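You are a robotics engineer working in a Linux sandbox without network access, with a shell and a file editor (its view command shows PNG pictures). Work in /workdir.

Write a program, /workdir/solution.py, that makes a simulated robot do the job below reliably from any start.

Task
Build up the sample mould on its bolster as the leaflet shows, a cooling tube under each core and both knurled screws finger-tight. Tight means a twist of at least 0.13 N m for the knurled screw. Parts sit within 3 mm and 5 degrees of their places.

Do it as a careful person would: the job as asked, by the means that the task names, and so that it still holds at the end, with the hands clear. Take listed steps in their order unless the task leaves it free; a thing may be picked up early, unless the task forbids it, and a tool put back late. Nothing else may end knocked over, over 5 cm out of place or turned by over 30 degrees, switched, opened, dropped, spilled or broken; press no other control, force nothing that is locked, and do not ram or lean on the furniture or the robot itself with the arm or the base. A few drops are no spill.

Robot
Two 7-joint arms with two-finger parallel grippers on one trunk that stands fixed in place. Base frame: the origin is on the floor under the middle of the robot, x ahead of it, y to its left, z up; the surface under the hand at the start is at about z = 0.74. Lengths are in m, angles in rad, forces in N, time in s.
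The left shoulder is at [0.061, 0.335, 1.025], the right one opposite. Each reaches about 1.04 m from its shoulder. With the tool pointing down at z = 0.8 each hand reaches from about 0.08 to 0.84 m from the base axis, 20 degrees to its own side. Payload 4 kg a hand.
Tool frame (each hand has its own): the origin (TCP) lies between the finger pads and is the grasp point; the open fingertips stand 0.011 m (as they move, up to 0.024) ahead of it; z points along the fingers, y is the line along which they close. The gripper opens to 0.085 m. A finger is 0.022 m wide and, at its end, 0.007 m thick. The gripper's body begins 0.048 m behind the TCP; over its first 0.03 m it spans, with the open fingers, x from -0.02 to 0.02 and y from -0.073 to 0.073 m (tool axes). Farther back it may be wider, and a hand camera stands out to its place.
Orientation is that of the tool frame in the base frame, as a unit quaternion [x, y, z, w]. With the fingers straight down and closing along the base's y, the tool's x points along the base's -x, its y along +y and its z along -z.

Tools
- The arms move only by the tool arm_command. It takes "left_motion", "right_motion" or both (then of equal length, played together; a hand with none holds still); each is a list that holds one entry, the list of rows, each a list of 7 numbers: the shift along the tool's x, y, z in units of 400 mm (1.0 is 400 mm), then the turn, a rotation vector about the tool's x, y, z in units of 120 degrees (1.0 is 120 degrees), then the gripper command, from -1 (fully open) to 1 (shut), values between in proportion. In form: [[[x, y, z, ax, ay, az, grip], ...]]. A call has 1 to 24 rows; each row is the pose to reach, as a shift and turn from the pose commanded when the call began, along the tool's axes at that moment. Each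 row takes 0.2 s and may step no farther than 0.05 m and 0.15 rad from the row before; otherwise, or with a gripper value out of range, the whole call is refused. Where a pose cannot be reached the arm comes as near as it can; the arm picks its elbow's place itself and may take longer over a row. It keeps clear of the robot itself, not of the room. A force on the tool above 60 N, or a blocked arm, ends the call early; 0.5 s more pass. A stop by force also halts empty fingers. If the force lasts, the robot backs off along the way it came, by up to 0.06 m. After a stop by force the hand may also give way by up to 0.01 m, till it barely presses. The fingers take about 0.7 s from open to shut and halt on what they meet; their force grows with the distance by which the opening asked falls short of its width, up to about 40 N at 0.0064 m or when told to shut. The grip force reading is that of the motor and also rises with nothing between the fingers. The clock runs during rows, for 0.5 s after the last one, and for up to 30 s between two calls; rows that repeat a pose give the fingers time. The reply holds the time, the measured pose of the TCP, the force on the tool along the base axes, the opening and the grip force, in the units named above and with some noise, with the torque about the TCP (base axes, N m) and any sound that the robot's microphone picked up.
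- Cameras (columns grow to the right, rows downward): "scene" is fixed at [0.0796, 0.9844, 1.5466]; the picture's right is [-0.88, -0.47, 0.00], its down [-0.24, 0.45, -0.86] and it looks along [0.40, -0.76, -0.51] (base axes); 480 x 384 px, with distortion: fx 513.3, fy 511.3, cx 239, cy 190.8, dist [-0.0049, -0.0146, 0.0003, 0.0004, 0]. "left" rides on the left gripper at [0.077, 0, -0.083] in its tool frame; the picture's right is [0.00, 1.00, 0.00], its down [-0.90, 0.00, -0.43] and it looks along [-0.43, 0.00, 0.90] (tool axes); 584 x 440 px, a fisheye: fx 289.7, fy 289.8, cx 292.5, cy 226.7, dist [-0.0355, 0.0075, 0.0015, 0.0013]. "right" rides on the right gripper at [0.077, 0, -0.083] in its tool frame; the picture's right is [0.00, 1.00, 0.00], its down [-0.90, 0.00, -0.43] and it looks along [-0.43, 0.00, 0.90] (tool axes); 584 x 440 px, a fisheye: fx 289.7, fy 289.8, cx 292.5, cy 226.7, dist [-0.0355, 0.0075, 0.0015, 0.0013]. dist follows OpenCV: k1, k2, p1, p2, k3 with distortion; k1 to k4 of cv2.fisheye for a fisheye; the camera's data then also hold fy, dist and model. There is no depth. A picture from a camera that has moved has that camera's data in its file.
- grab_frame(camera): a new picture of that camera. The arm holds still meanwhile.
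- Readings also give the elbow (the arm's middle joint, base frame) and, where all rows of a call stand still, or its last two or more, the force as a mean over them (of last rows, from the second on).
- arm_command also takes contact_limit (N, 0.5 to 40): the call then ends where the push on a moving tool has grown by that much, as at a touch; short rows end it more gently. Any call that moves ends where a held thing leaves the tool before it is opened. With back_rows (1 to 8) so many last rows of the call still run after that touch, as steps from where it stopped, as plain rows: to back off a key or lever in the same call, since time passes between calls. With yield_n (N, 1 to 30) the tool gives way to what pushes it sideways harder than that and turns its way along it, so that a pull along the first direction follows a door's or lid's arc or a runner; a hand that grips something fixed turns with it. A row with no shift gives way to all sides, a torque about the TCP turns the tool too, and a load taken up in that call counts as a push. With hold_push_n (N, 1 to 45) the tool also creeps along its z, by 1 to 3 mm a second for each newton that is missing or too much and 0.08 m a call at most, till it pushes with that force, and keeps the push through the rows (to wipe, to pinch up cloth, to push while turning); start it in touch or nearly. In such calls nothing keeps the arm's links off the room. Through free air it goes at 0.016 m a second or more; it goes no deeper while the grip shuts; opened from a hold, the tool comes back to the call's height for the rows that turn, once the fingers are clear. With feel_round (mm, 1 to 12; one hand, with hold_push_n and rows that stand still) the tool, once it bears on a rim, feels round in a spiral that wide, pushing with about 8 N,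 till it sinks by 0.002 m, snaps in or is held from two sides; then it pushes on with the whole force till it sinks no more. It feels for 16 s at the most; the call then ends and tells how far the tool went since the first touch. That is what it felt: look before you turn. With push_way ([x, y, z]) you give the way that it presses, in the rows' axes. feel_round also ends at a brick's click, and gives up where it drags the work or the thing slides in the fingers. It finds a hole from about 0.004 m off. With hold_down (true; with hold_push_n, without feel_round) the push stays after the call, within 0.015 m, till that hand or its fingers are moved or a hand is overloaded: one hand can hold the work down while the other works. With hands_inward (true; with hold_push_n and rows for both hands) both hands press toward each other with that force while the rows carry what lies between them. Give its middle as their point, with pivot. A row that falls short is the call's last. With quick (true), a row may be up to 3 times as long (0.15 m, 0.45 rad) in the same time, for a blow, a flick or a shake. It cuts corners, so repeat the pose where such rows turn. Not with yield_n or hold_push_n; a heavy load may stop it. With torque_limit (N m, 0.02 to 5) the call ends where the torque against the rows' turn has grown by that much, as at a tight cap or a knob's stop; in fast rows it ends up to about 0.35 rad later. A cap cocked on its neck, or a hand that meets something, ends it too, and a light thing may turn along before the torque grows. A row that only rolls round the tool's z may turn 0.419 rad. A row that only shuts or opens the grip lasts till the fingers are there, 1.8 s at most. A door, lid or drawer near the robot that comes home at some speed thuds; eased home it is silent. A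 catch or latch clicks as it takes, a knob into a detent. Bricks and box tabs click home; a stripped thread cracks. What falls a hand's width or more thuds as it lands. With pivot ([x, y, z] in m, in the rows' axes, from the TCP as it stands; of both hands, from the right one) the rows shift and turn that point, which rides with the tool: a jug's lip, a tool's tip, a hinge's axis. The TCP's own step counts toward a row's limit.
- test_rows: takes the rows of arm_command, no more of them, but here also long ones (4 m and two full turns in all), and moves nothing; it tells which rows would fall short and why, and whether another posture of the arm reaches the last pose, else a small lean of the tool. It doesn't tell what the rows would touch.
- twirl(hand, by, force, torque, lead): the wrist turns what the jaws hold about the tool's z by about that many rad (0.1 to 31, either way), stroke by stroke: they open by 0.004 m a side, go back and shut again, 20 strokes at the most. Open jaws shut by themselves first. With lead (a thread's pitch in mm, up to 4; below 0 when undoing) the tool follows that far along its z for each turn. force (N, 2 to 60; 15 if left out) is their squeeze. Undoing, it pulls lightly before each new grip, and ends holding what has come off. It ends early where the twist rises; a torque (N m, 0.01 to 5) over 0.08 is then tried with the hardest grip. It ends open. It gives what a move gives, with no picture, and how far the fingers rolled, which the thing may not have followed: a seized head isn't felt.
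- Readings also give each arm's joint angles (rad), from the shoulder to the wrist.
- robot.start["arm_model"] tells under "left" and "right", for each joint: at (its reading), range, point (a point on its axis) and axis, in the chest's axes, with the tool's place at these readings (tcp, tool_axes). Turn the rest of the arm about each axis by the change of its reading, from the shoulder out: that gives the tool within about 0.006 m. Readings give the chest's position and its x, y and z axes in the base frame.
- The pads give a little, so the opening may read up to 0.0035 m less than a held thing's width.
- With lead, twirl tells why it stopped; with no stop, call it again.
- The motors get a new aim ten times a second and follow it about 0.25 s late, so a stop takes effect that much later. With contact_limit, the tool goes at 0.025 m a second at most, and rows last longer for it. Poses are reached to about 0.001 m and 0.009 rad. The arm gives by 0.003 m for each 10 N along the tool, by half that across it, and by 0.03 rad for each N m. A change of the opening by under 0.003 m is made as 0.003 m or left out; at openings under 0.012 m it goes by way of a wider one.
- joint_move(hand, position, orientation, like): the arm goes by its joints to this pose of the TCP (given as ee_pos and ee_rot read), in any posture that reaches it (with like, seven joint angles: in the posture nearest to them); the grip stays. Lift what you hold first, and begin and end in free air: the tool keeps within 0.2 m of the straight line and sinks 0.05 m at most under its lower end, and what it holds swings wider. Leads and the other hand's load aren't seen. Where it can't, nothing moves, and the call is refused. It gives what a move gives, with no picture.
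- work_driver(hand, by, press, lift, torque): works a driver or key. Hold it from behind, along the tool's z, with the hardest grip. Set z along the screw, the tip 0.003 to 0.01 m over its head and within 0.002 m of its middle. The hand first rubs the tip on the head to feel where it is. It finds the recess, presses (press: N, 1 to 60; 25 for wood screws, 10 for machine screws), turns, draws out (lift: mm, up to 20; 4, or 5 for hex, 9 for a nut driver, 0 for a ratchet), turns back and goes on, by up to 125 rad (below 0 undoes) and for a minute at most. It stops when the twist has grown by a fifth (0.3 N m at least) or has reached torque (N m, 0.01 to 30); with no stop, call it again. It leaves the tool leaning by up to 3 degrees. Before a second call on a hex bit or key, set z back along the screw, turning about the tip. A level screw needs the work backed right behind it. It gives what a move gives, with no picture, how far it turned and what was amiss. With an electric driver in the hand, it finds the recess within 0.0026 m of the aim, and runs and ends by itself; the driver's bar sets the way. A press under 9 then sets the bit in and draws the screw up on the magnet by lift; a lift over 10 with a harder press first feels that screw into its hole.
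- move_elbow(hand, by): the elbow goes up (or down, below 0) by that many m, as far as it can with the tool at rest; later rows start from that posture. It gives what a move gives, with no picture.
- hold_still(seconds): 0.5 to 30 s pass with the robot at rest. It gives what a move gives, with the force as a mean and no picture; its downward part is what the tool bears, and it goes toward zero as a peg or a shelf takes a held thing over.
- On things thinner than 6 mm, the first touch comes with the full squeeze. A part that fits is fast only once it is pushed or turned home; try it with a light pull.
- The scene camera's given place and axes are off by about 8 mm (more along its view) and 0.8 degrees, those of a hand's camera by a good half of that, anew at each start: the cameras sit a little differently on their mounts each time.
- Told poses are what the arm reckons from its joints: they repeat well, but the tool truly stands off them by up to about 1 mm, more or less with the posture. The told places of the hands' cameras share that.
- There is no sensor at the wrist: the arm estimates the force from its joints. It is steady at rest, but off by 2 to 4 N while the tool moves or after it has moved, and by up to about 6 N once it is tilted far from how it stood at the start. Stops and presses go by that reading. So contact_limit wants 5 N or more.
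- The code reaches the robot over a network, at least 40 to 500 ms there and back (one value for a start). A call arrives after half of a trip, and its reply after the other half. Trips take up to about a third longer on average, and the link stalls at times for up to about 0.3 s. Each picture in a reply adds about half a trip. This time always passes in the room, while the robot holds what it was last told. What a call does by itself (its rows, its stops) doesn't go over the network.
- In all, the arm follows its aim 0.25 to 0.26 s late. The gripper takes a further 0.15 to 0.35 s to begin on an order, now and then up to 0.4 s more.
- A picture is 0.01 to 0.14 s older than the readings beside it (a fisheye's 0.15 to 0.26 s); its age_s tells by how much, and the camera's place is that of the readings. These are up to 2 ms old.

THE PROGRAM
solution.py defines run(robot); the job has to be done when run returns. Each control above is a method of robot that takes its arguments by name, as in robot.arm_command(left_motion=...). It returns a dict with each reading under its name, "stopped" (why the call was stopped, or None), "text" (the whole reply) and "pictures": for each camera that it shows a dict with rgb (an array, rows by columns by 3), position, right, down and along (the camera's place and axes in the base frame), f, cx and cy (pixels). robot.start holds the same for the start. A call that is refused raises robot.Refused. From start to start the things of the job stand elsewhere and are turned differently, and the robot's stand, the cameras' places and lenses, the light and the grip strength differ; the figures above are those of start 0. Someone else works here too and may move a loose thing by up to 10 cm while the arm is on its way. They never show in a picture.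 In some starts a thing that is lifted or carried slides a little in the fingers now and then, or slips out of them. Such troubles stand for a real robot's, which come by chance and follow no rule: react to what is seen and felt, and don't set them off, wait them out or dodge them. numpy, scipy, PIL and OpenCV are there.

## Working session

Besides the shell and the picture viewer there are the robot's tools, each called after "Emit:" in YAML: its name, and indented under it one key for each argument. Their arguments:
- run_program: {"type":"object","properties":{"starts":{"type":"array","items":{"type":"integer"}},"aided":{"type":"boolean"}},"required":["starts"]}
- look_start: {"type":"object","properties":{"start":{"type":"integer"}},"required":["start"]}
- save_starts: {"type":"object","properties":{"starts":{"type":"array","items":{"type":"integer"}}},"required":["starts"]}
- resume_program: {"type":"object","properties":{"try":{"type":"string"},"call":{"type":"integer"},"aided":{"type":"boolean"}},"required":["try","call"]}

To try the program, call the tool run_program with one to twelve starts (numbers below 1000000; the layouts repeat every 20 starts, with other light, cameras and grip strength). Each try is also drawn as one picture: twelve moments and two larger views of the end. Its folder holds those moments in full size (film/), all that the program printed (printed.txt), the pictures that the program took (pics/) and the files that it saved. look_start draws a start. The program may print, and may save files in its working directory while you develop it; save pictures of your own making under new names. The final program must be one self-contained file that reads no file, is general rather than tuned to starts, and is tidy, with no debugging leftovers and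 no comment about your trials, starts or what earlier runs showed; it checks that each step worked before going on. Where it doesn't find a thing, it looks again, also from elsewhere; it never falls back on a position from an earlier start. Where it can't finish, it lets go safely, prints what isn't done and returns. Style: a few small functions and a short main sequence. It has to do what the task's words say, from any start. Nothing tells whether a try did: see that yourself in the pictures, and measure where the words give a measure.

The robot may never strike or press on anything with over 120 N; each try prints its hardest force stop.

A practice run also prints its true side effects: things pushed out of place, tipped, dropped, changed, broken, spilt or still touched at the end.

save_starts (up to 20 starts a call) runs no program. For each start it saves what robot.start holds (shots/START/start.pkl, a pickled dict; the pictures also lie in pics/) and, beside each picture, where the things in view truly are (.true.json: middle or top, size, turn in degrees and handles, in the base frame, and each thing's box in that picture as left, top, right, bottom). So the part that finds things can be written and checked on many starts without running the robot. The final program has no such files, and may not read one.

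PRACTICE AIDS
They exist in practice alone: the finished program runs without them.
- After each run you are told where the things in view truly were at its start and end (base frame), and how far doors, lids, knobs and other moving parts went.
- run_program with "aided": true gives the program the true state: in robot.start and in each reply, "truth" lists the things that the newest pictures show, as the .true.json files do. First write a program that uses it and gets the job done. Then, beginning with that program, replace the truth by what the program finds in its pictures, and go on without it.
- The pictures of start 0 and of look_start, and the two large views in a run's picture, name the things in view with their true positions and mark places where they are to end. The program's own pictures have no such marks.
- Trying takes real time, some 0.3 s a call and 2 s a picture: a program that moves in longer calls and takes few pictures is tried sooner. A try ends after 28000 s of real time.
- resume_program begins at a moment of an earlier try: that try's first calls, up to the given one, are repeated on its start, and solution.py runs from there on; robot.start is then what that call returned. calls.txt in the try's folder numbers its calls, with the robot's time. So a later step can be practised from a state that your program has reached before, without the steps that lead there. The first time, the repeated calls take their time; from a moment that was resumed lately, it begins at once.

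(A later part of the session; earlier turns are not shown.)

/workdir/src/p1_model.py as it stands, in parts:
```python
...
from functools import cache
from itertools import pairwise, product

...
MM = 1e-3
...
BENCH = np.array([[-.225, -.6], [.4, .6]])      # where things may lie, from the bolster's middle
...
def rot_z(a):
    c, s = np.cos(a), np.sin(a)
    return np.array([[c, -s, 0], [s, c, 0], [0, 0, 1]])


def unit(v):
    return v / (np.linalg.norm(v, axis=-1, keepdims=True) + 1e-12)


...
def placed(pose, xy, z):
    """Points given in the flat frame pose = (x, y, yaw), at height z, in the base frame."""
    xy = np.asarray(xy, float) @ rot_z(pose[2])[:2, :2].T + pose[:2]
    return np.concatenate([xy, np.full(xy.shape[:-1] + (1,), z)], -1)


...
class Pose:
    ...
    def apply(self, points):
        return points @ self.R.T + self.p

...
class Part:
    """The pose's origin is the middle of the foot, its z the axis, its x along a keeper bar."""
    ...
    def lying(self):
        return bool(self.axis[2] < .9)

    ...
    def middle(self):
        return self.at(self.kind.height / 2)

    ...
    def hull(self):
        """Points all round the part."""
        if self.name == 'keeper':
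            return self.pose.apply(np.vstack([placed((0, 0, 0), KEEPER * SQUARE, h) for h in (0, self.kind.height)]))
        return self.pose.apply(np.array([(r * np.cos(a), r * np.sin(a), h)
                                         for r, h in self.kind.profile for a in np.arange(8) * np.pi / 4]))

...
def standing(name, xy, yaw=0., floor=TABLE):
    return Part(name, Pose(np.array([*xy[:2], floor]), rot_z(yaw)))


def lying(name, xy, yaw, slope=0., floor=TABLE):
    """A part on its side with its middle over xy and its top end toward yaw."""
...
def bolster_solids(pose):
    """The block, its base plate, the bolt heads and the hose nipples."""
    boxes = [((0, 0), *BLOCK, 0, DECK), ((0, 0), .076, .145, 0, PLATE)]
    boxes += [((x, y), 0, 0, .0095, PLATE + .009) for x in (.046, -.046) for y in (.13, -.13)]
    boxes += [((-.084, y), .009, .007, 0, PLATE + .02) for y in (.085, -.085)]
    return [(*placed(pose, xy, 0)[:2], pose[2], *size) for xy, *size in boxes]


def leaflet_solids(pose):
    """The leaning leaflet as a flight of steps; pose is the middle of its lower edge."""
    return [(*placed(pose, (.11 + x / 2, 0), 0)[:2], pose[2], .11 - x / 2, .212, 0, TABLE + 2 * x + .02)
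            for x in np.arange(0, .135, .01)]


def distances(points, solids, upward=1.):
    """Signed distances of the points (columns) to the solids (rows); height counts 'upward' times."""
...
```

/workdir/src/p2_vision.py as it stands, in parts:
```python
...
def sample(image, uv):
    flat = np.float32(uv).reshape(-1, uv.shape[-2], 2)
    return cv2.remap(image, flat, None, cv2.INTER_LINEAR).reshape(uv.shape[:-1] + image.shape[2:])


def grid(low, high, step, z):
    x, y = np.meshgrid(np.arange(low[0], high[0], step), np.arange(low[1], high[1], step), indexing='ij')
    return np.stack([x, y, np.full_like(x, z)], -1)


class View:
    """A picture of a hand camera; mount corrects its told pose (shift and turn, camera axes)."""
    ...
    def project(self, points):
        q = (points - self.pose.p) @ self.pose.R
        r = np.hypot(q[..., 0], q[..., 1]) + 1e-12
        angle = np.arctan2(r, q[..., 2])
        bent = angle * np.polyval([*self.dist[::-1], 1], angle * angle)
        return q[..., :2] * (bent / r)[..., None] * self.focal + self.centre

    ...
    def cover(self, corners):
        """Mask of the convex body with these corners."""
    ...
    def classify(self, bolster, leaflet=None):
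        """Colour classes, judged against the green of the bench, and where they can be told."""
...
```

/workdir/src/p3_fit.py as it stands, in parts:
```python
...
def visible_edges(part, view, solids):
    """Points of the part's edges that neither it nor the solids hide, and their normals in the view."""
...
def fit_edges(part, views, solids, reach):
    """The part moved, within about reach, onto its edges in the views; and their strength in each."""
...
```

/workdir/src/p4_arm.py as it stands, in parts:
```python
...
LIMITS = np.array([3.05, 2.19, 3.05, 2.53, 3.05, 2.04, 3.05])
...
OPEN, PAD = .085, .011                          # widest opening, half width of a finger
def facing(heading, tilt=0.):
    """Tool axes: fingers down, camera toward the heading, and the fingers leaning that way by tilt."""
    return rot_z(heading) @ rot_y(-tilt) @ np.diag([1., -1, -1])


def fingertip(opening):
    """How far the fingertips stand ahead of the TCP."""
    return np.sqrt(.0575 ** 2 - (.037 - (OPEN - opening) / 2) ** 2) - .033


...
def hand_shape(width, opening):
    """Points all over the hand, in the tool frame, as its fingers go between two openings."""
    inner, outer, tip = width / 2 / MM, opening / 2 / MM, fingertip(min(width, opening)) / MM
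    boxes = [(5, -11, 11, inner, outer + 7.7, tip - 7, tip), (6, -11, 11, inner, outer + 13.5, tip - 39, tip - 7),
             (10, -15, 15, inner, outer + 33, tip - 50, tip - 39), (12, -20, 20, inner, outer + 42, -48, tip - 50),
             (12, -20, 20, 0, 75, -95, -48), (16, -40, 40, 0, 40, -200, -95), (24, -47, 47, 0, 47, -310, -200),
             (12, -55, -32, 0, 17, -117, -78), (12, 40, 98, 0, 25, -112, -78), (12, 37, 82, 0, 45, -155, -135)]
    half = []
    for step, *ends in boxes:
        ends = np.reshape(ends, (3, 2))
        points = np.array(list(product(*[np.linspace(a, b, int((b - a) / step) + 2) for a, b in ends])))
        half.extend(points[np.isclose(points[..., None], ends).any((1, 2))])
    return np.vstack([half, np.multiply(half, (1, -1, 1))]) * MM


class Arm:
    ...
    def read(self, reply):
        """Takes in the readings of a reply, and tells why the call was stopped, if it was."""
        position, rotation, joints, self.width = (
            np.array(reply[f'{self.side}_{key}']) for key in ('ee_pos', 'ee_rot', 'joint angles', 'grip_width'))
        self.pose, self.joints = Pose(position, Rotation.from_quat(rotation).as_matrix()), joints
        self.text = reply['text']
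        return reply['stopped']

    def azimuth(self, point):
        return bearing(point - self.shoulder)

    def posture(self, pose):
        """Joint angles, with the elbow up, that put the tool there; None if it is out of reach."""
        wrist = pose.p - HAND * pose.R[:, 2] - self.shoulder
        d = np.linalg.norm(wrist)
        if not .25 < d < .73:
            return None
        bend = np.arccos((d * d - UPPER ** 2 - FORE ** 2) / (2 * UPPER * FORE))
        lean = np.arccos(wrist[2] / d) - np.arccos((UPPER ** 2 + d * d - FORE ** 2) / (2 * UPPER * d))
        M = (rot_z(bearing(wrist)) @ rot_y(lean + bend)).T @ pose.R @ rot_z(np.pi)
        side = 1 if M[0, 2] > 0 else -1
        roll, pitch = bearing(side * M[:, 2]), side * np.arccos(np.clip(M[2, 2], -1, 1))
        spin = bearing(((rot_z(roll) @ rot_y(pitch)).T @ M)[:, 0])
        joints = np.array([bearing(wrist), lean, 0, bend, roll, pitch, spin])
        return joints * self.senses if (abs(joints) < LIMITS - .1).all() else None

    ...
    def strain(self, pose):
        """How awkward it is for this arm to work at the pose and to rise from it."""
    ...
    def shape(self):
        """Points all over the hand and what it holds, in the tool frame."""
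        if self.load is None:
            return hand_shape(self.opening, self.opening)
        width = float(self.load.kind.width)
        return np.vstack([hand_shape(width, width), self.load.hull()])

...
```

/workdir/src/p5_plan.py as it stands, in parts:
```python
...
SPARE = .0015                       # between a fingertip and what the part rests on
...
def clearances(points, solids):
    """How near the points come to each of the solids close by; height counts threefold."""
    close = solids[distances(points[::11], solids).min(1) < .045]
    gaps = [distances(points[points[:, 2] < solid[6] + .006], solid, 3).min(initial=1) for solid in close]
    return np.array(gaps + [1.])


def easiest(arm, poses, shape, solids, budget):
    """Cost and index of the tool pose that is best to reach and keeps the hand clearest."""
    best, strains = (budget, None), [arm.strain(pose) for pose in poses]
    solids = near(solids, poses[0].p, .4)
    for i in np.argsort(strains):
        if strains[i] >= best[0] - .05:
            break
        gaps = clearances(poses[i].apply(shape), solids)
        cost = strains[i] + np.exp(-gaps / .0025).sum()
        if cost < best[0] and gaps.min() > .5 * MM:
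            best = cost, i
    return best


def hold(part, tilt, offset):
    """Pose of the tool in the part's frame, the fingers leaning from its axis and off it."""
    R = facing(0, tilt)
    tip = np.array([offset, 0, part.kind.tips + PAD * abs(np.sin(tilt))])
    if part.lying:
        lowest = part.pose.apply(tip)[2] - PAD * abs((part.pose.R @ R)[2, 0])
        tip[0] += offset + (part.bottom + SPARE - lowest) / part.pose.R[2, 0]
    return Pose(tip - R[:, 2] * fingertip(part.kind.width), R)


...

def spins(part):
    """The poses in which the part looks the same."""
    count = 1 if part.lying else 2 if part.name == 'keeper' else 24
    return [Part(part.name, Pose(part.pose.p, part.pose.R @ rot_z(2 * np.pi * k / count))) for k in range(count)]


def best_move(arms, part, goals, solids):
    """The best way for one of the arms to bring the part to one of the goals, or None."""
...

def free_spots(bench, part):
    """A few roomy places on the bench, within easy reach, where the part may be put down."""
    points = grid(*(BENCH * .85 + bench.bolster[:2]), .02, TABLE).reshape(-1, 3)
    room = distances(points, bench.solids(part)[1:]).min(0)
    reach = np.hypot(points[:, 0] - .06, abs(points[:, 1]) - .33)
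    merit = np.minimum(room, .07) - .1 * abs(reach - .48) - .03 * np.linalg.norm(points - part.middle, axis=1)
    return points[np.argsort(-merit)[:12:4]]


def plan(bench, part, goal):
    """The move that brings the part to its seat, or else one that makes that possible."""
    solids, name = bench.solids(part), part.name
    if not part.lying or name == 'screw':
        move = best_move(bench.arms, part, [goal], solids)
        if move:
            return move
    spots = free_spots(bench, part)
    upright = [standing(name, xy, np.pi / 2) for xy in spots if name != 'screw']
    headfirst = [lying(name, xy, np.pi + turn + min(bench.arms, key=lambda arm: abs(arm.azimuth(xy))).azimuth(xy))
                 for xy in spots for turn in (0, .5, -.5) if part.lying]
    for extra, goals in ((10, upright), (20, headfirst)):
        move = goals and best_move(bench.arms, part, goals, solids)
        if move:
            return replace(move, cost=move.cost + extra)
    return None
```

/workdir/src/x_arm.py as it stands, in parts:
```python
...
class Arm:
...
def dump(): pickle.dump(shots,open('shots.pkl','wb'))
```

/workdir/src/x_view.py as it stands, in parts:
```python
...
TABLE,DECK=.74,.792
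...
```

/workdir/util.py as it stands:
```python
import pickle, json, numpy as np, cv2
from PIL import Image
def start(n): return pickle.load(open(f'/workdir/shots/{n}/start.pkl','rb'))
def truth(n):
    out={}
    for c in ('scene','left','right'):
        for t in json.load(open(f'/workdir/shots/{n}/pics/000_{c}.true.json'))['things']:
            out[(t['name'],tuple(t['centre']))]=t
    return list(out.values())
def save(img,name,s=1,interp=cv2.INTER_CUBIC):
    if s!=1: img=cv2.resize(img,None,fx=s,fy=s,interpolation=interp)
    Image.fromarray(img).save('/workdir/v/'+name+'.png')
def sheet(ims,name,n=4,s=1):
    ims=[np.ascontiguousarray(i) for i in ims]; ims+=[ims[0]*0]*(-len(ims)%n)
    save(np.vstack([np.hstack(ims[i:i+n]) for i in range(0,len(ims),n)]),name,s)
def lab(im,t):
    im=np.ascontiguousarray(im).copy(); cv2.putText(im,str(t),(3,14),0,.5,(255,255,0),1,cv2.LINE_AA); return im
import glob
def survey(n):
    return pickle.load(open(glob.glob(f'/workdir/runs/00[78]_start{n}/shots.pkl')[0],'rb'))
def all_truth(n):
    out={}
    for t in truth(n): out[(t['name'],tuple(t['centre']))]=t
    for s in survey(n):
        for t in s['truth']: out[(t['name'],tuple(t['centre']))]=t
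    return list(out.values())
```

```bash
cd /workdir && cat > dbg.py <<'E'
for f in ('p1_model','p2_vision','p3_fit','p4_arm','p5_plan'): exec(open(f'/workdir/src/{f}.py').read())
from util import *
class Rb: pass
class B:
    def solids(s,without=None): return np.array([FLOOR]+s.fixed+[q for p in s.loose+s.seated if p is not without for q in p.solids()])
def bench_of(n):
    C=pickle.load(open('/workdir/cand.pkl','rb'))
    b,lf,racks,G=C[n]; r=Rb(); r.start=start(n)
    bench=B(); bench.arms=[Arm(r,'left'),Arm(r,'right')]; bench.bolster=b
    bench.fixed=bolster_solids(b)+leaflet_solids(lf)+racks; got=[]
    for s,name,p,R in G:
        if R[2,2]<.9: R=R@rot_z(np.pi)
        elif name=='screw': continue
        P=Part(name,Pose(p,R)); m=P.middle; rel=m[:2]-b[:2]
        if (rel<BENCH[0]).any() or (rel>BENCH[1]).any() or abs(rel[1])>.56: continue
        if distances(m[None],bench.fixed).min()<.002: continue
        if any(distances(np.r_[m[:2],.741][None],q.solids()).min()<.006 for q in got): continue
        if sum(q.name==name for q in got)>=len(P.kind.seats): continue
        got.append(P)
    bench.loose=got; bench.seated=[]
    return bench
def seat(b,name,xy): return Part(name,Pose(placed(b,xy,DECK+KINDS[name].home),rot_z(b[2]+np.pi/2)))
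def upto(bench,stop):
    for name,kind in KINDS.items():
        if name==stop: break
        bench.loose=[p for p in bench.loose if p.name!=name]; bench.seated+=[seat(bench.bolster,name,xy) for xy in kind.seats]
def topmap(solids,c,half=.1,px=300,pts=None):
    g=grid(c[:2]-half,c[:2]+half,2*half/px,TABLE)[::-1,::-1]; S=np.array(solids)[1:]
    d=distances(g.reshape(-1,3),S); h=np.where(d<0,S[:,6:7],TABLE).max(0).reshape(g.shape[:2])
    im=cv2.applyColorMap(np.uint8(np.clip((h-TABLE)/.1,0,1)**.6*255),cv2.COLORMAP_VIRIDIS)[...,::-1].copy()
    if pts is not None:
        for p in pts: cv2.circle(im,(int((c[1]+half-p[1])/2/half*px),int((c[0]+half-p[0])/2/half*px)),1,(255,0,0),-1)
    return im[:px,:px]
E
cat > t15.py <<'E'
exec(open('dbg.py').read())
ims=[]
for n,name,rel in [(0,'ring',(.108,-.109)),(11,'screw',(-.072,-.338)),(17,'screw',(.132,-.106)),(18,'screw',(.081,-.136))]:
    B_=bench_of(n); upto(B_,name); P=min((p for p in B_.loose if p.name==name),key=lambda p:np.linalg.norm(p.middle[:2]-B_.bolster[:2]-rel))
    ims.append(lab(topmap(B_.solids(),P.middle),f'{n} {name}')); print(n,B_.bolster.round(3))
for n,rel in [(1,(-.081,-.017)),(13,(-.081,-.031)),(11,(-.072,-.338)),(18,(.081,-.136))]:
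    B_=bench_of(n); c=np.r_[B_.bolster[:2]+rel,.75]; cal=pickle.load(open('cal.pkl','rb'))
    V=[View(s['pic'],cal[n,s['hand']][:6]) for s in survey(n)]
    out=np.r_[unit(np.array(rel)*[1,.2]),0]
    v=min(V,key=lambda v:np.linalg.norm(v.pose.p-c-.08*out-[0,0,.2])+(sample(v.clear,v.project(c[None,None]))[0,0]<.9)); u=v.project(c); s=4; half=37.5
    ims.append(lab(cv2.warpAffine(np.uint8(v.rgb),np.float32([[s,0,(half-u[0])*s],[0,s,(half-u[1])*s]]),(300,300),flags=cv2.INTER_CUBIC),n))
sheet(ims,'aw',4)
for n in (4,8,10,16):
    B_=bench_of(n); upto(B_,'screw'); print(n,B_.bolster.round(3))
    P=lying('screw',(.5,-.3),np.pi); w=.02
    for xy in ROWS:
      for t in (-20,-32,-44):
        g=hold(P,np.radians(t),0); row=[]
        for arm in B_.arms:
            row.append(''.join('.' if not np.isfinite(arm.strain(s.pose@g)) else ('x' if clearances((s.pose@g).apply(hand_shape(w,w+RELEASE)),B_.solids()).min()<.0005 else 'O') for s in spins(seat(B_.bolster,'screw',xy))))
        print(' ',xy,t,row)
    if n==8: break
E
python t15.py
```

```text
0 [ 0.621 -0.119  0.001]
11 [ 0.62 -0.07 -0.  ]
17 [ 0.621  0.08  -0.   ]
18 [ 0.52  -0.07   0.001]
4 [ 0.521 -0.069 -0.   ]
  (0.0355, 0.0) -20 ['Oxx.xOOOxxxx........xxOO', 'OxxxxOOO.xxxOOOxxOOOxxOO']
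  (0.0355, 0.0) -32 ['OxxxxOOOxxx..........xOO', 'OxxxxOOO.xxxOOOxx.......']
  (0.0355, 0.0) -44 ['xxxxxOOOxxx..........xxx', '.xxxxOOO.xxxxxxx........']
  (-0.0355, 0.0) -20 ['OOO.xOOOxxOOO.....OOxxxx', 'OOOxxOOO.xOOOxxxxOOOxxxx']
  (-0.0355, 0.0) -32 ['OOO.xOOOxxOO........xxxx', 'OOOxxOOO.xOOOxxxxOO....x']
  (-0.0355, 0.0) -44 ['xxx.xOOOxxx.........xxxx', 'xxxxxOO...xxxxxxx.......']
8 [0.57  0.031 0.001]
  (0.0355, 0.0) -20 ['Oxxx.OOOxxxxO.......xxOO', '..xxxOOO.xxxOOOx........']
  (0.0355, 0.0) -32 ['Oxxx.OOOxxxx.........xOO', '..xxxOOO.xxxOOO.........']
  (0.0355, 0.0) -44 ['xxxx.OOOxxx...........xx', '..xxxOOO.xxxxxx.........']
  (-0.0355, 0.0) -20 ['OOOx.OOOxxOOOxxx.OOOxxxx', 'OOOxxOOOxxOOOxxxxO......']
  (-0.0355, 0.0) -32 ['OOOx.OOOxxOOO.......xxxx', '.OOxxOOOxxOOOxxxx.......']
  (-0.0355, 0.0) -44 ['xxxx.OOOxxxx.........xxx', '..xxxOOO..xxxxxx........']
```

View /workdir/v/aw.png

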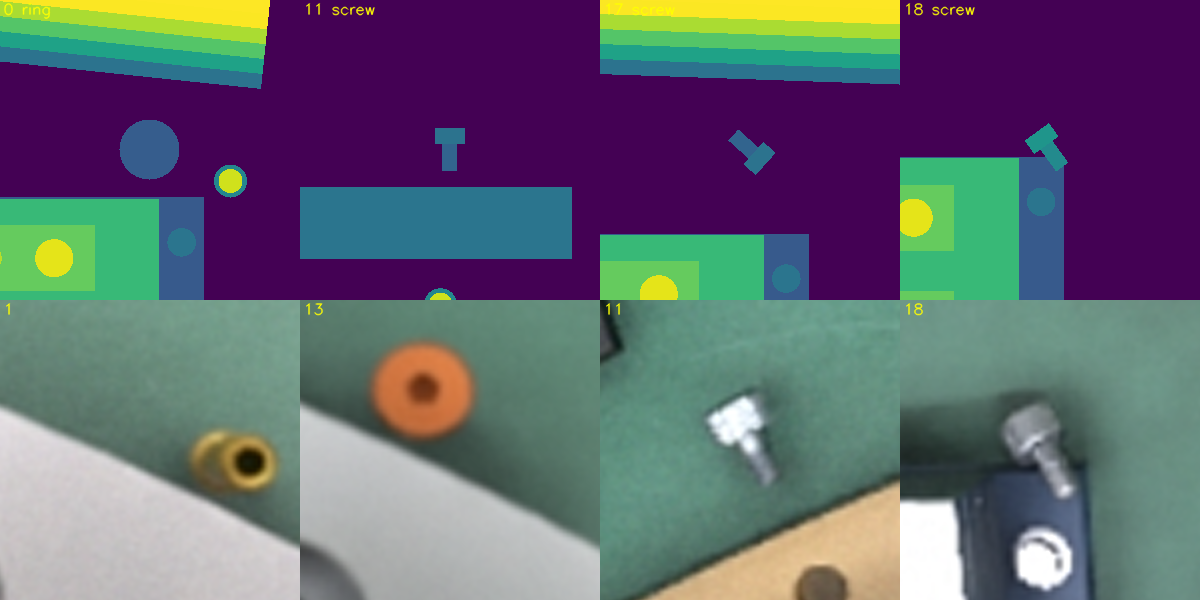

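```bash
cd /workdir && python - <<'E'
s=open('src/p1_model.py').read()
s=s.replace("""TABLE + 2 * x + .02)
            for x in np.arange(0, .135, .01)]""","""TABLE + 1.9 * x + .012)
            for x in np.arange(0, .138, .006)]""")
open('src/p1_model.py','w').write(s)
s=open('src/p4_arm.py').read()
s=s.replace("""(12, -20, 20, 0, 75, -95, -48), (16, -40, 40, 0, 40, -200, -95), (24, -47, 47, 0, 47, -310, -200),
             (12, -55, -32, 0, 17, -117, -78), (12, 40, 98, 0, 25, -112, -78), (12, 37, 82, 0, 45, -155, -135)]
    half = []
""","""(12, -20, 20, 0, 75, -95, -48), (12, -55, -32, 0, 17, -117, -78),
             (12, 40, 98, 0, 25, -112, -78), (12, 37, 82, 0, 45, -155, -135)]
    half = [rot_z(a) @ (40 if z > -200 else 47, 0, z) for z in range(-95, -310, -16) for a in np.linspace(0, np.pi, 9)]
""")
s=s.replace("(abs(joints) < LIMITS - .1)","(abs(joints) < LIMITS - .06)")
open('src/p4_arm.py','w').write(s)
s=open('src/p5_plan.py').read()
s=s.replace("np.exp(-gaps / .0025).sum()","np.linalg.norm(np.exp(-gaps / .0025))")
a=s.index("def hold(part"); b=s.index("def spins")
s=s[:a]+'''def hold(part, tilt, offset, turn=0.):
    """Pose of the tool in the part's frame, the fingers leaning from its axis and off it."""
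    R = facing(0, tilt) @ rot_z(turn)
    tip = np.array([offset, 0, part.kind.tips + PAD * abs(np.sin(tilt))])
    if part.lying:
        lowest = part.pose.apply(tip)[2] - PAD * abs((part.pose.R @ R)[2, 0])
        tip[0] += offset + (part.bottom + SPARE - lowest) / part.pose.R[2, 0]
    return Pose(tip - R[:, 2] * fingertip(part.kind.width), R)


def holds(part, goal):
    """The ways to hold the part on its way to the goal, each with its drawback, best first."""
    tilts, offsets, turns = (0, 12, -12, 24, -24, 36), (0, 4, -4, 7, -7), [0]
    if part.name == 'keeper':
        offsets = (25, -25, 30, -30)
    elif goal.lying:
        tilts, offsets, turns = (-90, -78, -102, -66, -114, -54, -126), (0, 3), [0, np.pi]
    elif part.lying:
        tilts, offsets = (-32, -26, -38, -20, -44, -14), (0, 3)
    ways = [(.004 * abs(tilt - tilts[0]) + .03 * (abs(offset) - offsets[0]), np.radians(tilt), offset * MM, turn)
            for tilt, offset, turn in product(tilts, offsets, turns)]
    return [(drawback, hold(part, *way)) for drawback, *way in sorted(ways)]


'''+s[b:]
a=s.index("def free_spots")
s=s[:a]+'''def free_spots(bench, part):
    """A few roomy places on the bench, within easy reach, where the part may be put down."""
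    points = grid(*(BENCH * .85 + bench.bolster[:2]), .02, TABLE).reshape(-1, 3)
    room = distances(points, bench.solids(part)[1:]).min(0)
    reach = np.hypot(points[:, 0] - .06, abs(points[:, 1]) - .33)
    merit = np.minimum(room, .08) - .3 * abs(reach - .58) - .03 * np.linalg.norm(points - part.middle, axis=1)
    spots = []
    for point in points[np.argsort(-merit)]:
        if len(spots) < 4 and all(np.linalg.norm(point - spot) > .07 for spot in spots):
            spots.append(point)
    return spots


def stops(bench, part):
    """Poses on free spots for the part: upright if it is so, or else with its top toward an arm."""
    if not part.lying:
        return [standing(part.name, xy) for xy in free_spots(bench, part)]
    return [lying(part.name, xy, bench.arm_beside(xy).azimuth(xy) + np.pi + turn)
            for xy in free_spots(bench, part) for turn in (.4, -.4)]


def plan(bench, part, seat):
    """The move that brings the part to its seat, or else one that makes that possible."""
    def onward(start):
        direct = not start.lying or start.name == 'screw'
        goals = [seat] if direct else [standing(start.name, xy) for xy in free_spots(bench, part)]
        return best_move(bench.arms, start, goals, bench.solids(part))

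    move = onward(part)
    if move is None:
        goals = list(islice(filter(onward, stops(bench, part)), 3))
        move = best_move(bench.arms, part, goals, bench.solids(part)) if goals else None
    return move
'''
open('src/p5_plan.py','w').write(s)
s=open('src/p1_model.py').read()
s=s.replace("import pairwise","import islice, pairwise")
open('src/p1_model.py','w').write(s)
E
cat > t16.py <<'E'
import time,sys
exec(open('dbg.py').read())
C=pickle.load(open('cand.pkl','rb')); cal=pickle.load(open('cal.pkl','rb')); out={}
for n in map(int,sys.argv[2:]):
    b,lf,racks,G=C[n]; S=survey(n); t0=time.time()
    V=[View(s['pic'],cal[n,s['hand']][:6]).classify(b,lf) for s in S if s['tag']=='survey']
    fixed=np.array(bolster_solids(b)+leaflet_solids(lf)+racks); res=[]
    for s,name,p,R in G:
        if R[2,2]<.9: R=R@rot_z(np.pi)
        elif name=='screw': continue
        P=Part(name,Pose(p,R)); m=P.middle; rel=m[:2]-b[:2]
        if (rel<BENCH[0]).any() or (rel>BENCH[1]).any() or distances(m[None],fixed).min()<.002: continue
        vs=sorted((v for v in V if sample(v.clear,v.project(m[None,None]))[0,0]>.99),key=lambda v:np.linalg.norm(v.pose.p-m))[:4]
        vs=[v for v in vs if len(visible_edges(P,v,fixed)[0])>=15]
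        if not vs: continue
        Q,sc=fit_edges(P,vs,fixed,.005)
        tint=[]
        for v in vs:
            pts=visible_edges(Q,v,fixed)[0]; pts=pts+.3*((Q.middle-pts)-np.outer((Q.middle-pts)@Q.axis,Q.axis))*(name!='ring' or .5)
            if len(pts)<2: continue
            uv=v.project(pts[None]); c=np.log(sample(v.rgb,uv)[0]+8); w=sample(v.classes,uv)[0][:,0]>.9
            tint+=list(c[w][:,[0,2]]-c[w][:,1:2])
        res.append((s,name,Q.pose.p,Q.pose.R,sc,Q.middle-m,np.median(tint,0) if tint else np.zeros(2)))
    out[n]=res; print(n,len(res),round(time.time()-t0,1),flush=True)
pickle.dump(out,open(sys.argv[1],'wb'))
E
export OMP_NUM_THREADS=1 OPENBLAS_NUM_THREADS=1; timeout 560 python -u t16.py r1.pkl $(seq 0 9) > /tmp/a.txt & timeout 560 python -u t16.py r2.pkl $(seq 10 19) > /tmp/b.txt; wait; cat /tmp/a.txt /tmp/b.txt | tr '\n' ';'
```

```text
0 119 16.4;1 128 10.7;2 130 11.1;3 132 11.9;4 129 15.2;5 135 17.9;6 120 14.6;7 139 13.8;8 125 10.9;9 134 17.6;10 133 18.0;11 120 13.8;12 137 12.2;13 131 10.9;14 124 11.8;15 109 9.5;16 125 16.5;17 118 11.6;18 127 11.7;19 132 11.5;
```

```bash
cd /workdir && cat > t17.py <<'E'
exec(open('dbg.py').read())
from collections import defaultdict
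Rr={**pickle.load(open('r1.pkl','rb')),**pickle.load(open('r2.pkl','rb'))}; C=pickle.load(open('cand.pkl','rb'))
NM={'brass cooling tube':'tube','mould core':'core','bronze stripper ring':'ring','keeper bar':'keeper','copper sprue puller':'puller','thick guide pillar':'thick','thin guide pillar':'thin','knurled screw':'screw'}
good=defaultdict(list); bad=defaultdict(list); tint=defaultdict(list)
for n,res in Rr.items():
    T=all_truth(n); b=C[n][0]
    for s,name,p,R,sc,d,tn in res:
        P=Part(name,Pose(p,R)); m=P.middle
        ts=[t for t in T if NM[t['name']]==name]
        hit=[t for t in ts if np.linalg.norm(np.array(t['centre'])-m)<.006]
        near_other=[t for t in T if np.linalg.norm(np.array(t['centre'])[:2]-m[:2])<.03]
        rec=(round(float(s),2),round(float(sc.mean()),2),round(float(P.bottom-TABLE)*1e3),n,(m[:2]-b[:2]).round(2).tolist())
        if hit: good[name,P.lying].append(rec); tint[name].append(tn)
        elif len(ts)==len(P.kind.seats) or near_other: bad[name,P.lying].append(rec)
for k in sorted(set(good)|set(bad)):
    g=np.array([r[:3] for r in good[k]]).reshape(-1,3); print(k,len(g),'edge min/med',(g[:,1].min(),np.median(g[:,1]),'dz',g[:,2].min(),g[:,2].max()) if len(g) else '')
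    print('    worst true',[r[:4] for r in sorted(good[k],key=lambda r:r[0]+2*r[1])[:3]],'best false',[r[:4] for r in sorted(bad[k],key=lambda r:-r[0]-2*r[1])[:4]])
for k in ('tube','puller','ring'): print(k,np.percentile(tint[k],[0,50,100],axis=0).round(2).T.tolist())
E
python t17.py | sed 's/np.float64//g'
```

```text
('core', False) 80 edge min/med ((0.55), (0.63), 'dz', (-3.0), (3.0))
    worst true [(0.57, 0.6, 3, 15), (0.63, 0.59, 1, 6), (0.69, 0.56, 0, 13)] best false [(0.34, 0.39, 7, 9), (0.55, 0.28, 8, 12), (0.39, 0.3, 7, 1), (0.39, 0.3, 11, 15)]
('core', True) 0 edge min/med 
    worst true [] best false [(0.38, 0.34, -3, 8), (0.43, 0.31, -3, 10), (0.39, 0.33, -1, 13), (0.41, 0.32, 1, 16)]
('keeper', False) 40 edge min/med ((0.51), (0.6), 'dz', (-3.0), (1.0))
    worst true [(0.76, 0.51, -1, 16), (0.79, 0.51, 0, 12), (0.75, 0.54, 0, 16)] best false [(0.48, 0.41, 0, 11), (0.45, 0.42, -1, 19), (0.48, 0.4, 0, 15), (0.48, 0.4, 0, 18)]
('puller', False) 20 edge min/med ((0.68), (0.725), 'dz', (-1.0), (3.0))
    worst true [(0.42, 0.72, 0, 0), (0.41, 0.73, 1, 19), (0.44, 0.73, 0, 7)] best false [(0.57, 0.61, 2, 13), (0.55, 0.56, -2, 1), (0.37, 0.59, -3, 9), (0.38, 0.58, -6, 15)]
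('puller', True) 0 edge min/med 
    worst true [] best false [(0.53, 0.6, 4, 3), (0.38, 0.62, -4, 2), (0.42, 0.59, -3, 3), (0.43, 0.58, -7, 15)]
('ring', False) 80 edge min/med ((0.7), (0.75), 'dz', (-2.0), (2.0))
    worst true [(0.44, 0.74, -2, 14), (0.53, 0.71, -2, 4), (0.51, 0.72, -1, 4)] best false []
('screw', True) 7 edge min/med ((0.47), (0.56), 'dz', (-3.0), (1.0))
    worst true [(0.45, 0.47, 1, 7), (0.41, 0.52, 0, 1), (0.51, 0.56, -2, 14)] best false [(0.49, 0.52, 2, 9), (0.47, 0.44, -4, 1), (0.47, 0.44, -4, 1), (0.4, 0.47, -3, 16)]
('thick', False) 20 edge min/med ((0.52), (0.605), 'dz', (-1.0), (3.0))
    worst true [(0.86, 0.53, -1, 16), (0.81, 0.56, 0, 10), (0.76, 0.59, 2, 1)] best false [(0.73, 0.52, 2, 8), (0.74, 0.51, 0, 10), (0.82, 0.46, 2, 16), (0.74, 0.49, 4, 0)]
('thick', True) 0 edge min/med 
    worst true [] best false [(0.37, 0.4, -1, 19), (0.34, 0.36, -1, 9), (0.37, 0.32, -2, 5), (0.37, 0.32, -2, 6)]
('thin', False) 8 edge min/med ((0.58), (0.625), 'dz', (-1.0), (3.0))
    worst true [(0.89, 0.58, 3, 14), (0.9, 0.59, 2, 7), (0.8, 0.64, 2, 11)] best false [(0.76, 0.55, 8, 9), (0.74, 0.55, 8, 17), (0.67, 0.58, 2, 18), (0.67, 0.57, 9, 11)]
('thin', True) 0 edge min/med 
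    worst true [] best false [(0.38, 0.4, -3, 17), (0.35, 0.4, -1, 19), (0.33, 0.4, -3, 19), (0.35, 0.34, -5, 7)]
('tube', False) 77 edge min/med ((0.63), (0.69), 'dz', (-5.0), (3.0))
    worst true [(0.56, 0.64, -2, 13), (0.47, 0.69, -1, 12), (0.65, 0.63, -4, 0)] best false [(0.68, 0.67, -6, 3), (0.69, 0.64, -6, 0), (0.39, 0.63, -11, 11), (0.43, 0.61, -9, 16)]
('tube', True) 1 edge min/med ((0.59), (0.59), 'dz', (-3.0), (-3.0))
    worst true [(0.7, 0.59, -3, 16)] best false [(0.47, 0.6, 1, 3), (0.51, 0.57, 7, 1), (0.47, 0.58, 7, 1), (0.42, 0.59, 2, 3)]
tube [[-0.01, 0.07, 0.19], [-0.67, -0.56, -0.45]]
puller [[0.13, 0.36, 0.53], [-0.51, -0.43, -0.28]]
ring [[0.18, 0.32, 0.42], [-0.5, -0.42, -0.27]]
```

```bash
cd /workdir && cat > t18.py <<'E'
exec(open('dbg.py').read())
from collections import defaultdict
Rr={**pickle.load(open('r1.pkl','rb')),**pickle.load(open('r2.pkl','rb'))}; C=pickle.load(open('cand.pkl','rb')); cal=pickle.load(open('cal.pkl','rb'))
NM={'brass cooling tube':'tube','bronze stripper ring':'ring','copper sprue puller':'puller'}
H=defaultdict(list)
for n in range(20):
    b,lf,racks,G=C[n]; S=survey(n); T=all_truth(n); px=defaultdict(list)
    for s in S:
        if s['tag']!='survey': continue
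        v=View(s['pic'],cal[n,s['hand']][:6]).classify(b,lf)
        log=np.log(cv2.GaussianBlur(v.rgb,(0,0),.6)+8); tint=np.dstack([log[...,0]-log[...,1],log[...,2]-log[...,1]])
        m=(tint[...,0]<-.14)&(v.clear>0)&(log[...,1]>4); g=np.median(tint[m],0)
        for t in T:
            if t['name'] not in NM or np.linalg.norm(np.array(t['centre'])[:2]-v.pose.p[:2])>.25: continue
            P=standing(NM[t['name']],t['centre']); k=(v.cover(P.hull())>0)&(v.classes[...,0]>.7)&(v.clear>0)
            r,bl=(tint[k]-g).T; px[t['name'],tuple(t['centre'])]+=list(np.degrees(np.arctan2(r,-bl)))
    for (k,c),x in px.items():
        if len(x)>10: H[NM[k]].append(np.percentile(x,[15,50,85]))
for k,v in H.items(): print(k,np.percentile(v,[0,5,50,95,100],axis=0).round().T.tolist())
E
python t18.py
```

```text
tube [[18.0, 20.0, 24.0, 31.0, 38.0], [36.0, 38.0, 40.0, 43.0, 49.0], [49.0, 50.0, 53.0, 56.0, 58.0]]
ring [[57.0, 59.0, 62.0, 65.0, 65.0], [64.0, 65.0, 67.0, 69.0, 70.0], [67.0, 68.0, 70.0, 72.0, 74.0]]
puller [[45.0, 45.0, 50.0, 55.0, 57.0], [57.0, 60.0, 66.0, 67.0, 68.0], [70.0, 70.0, 72.0, 73.0, 74.0]]
```

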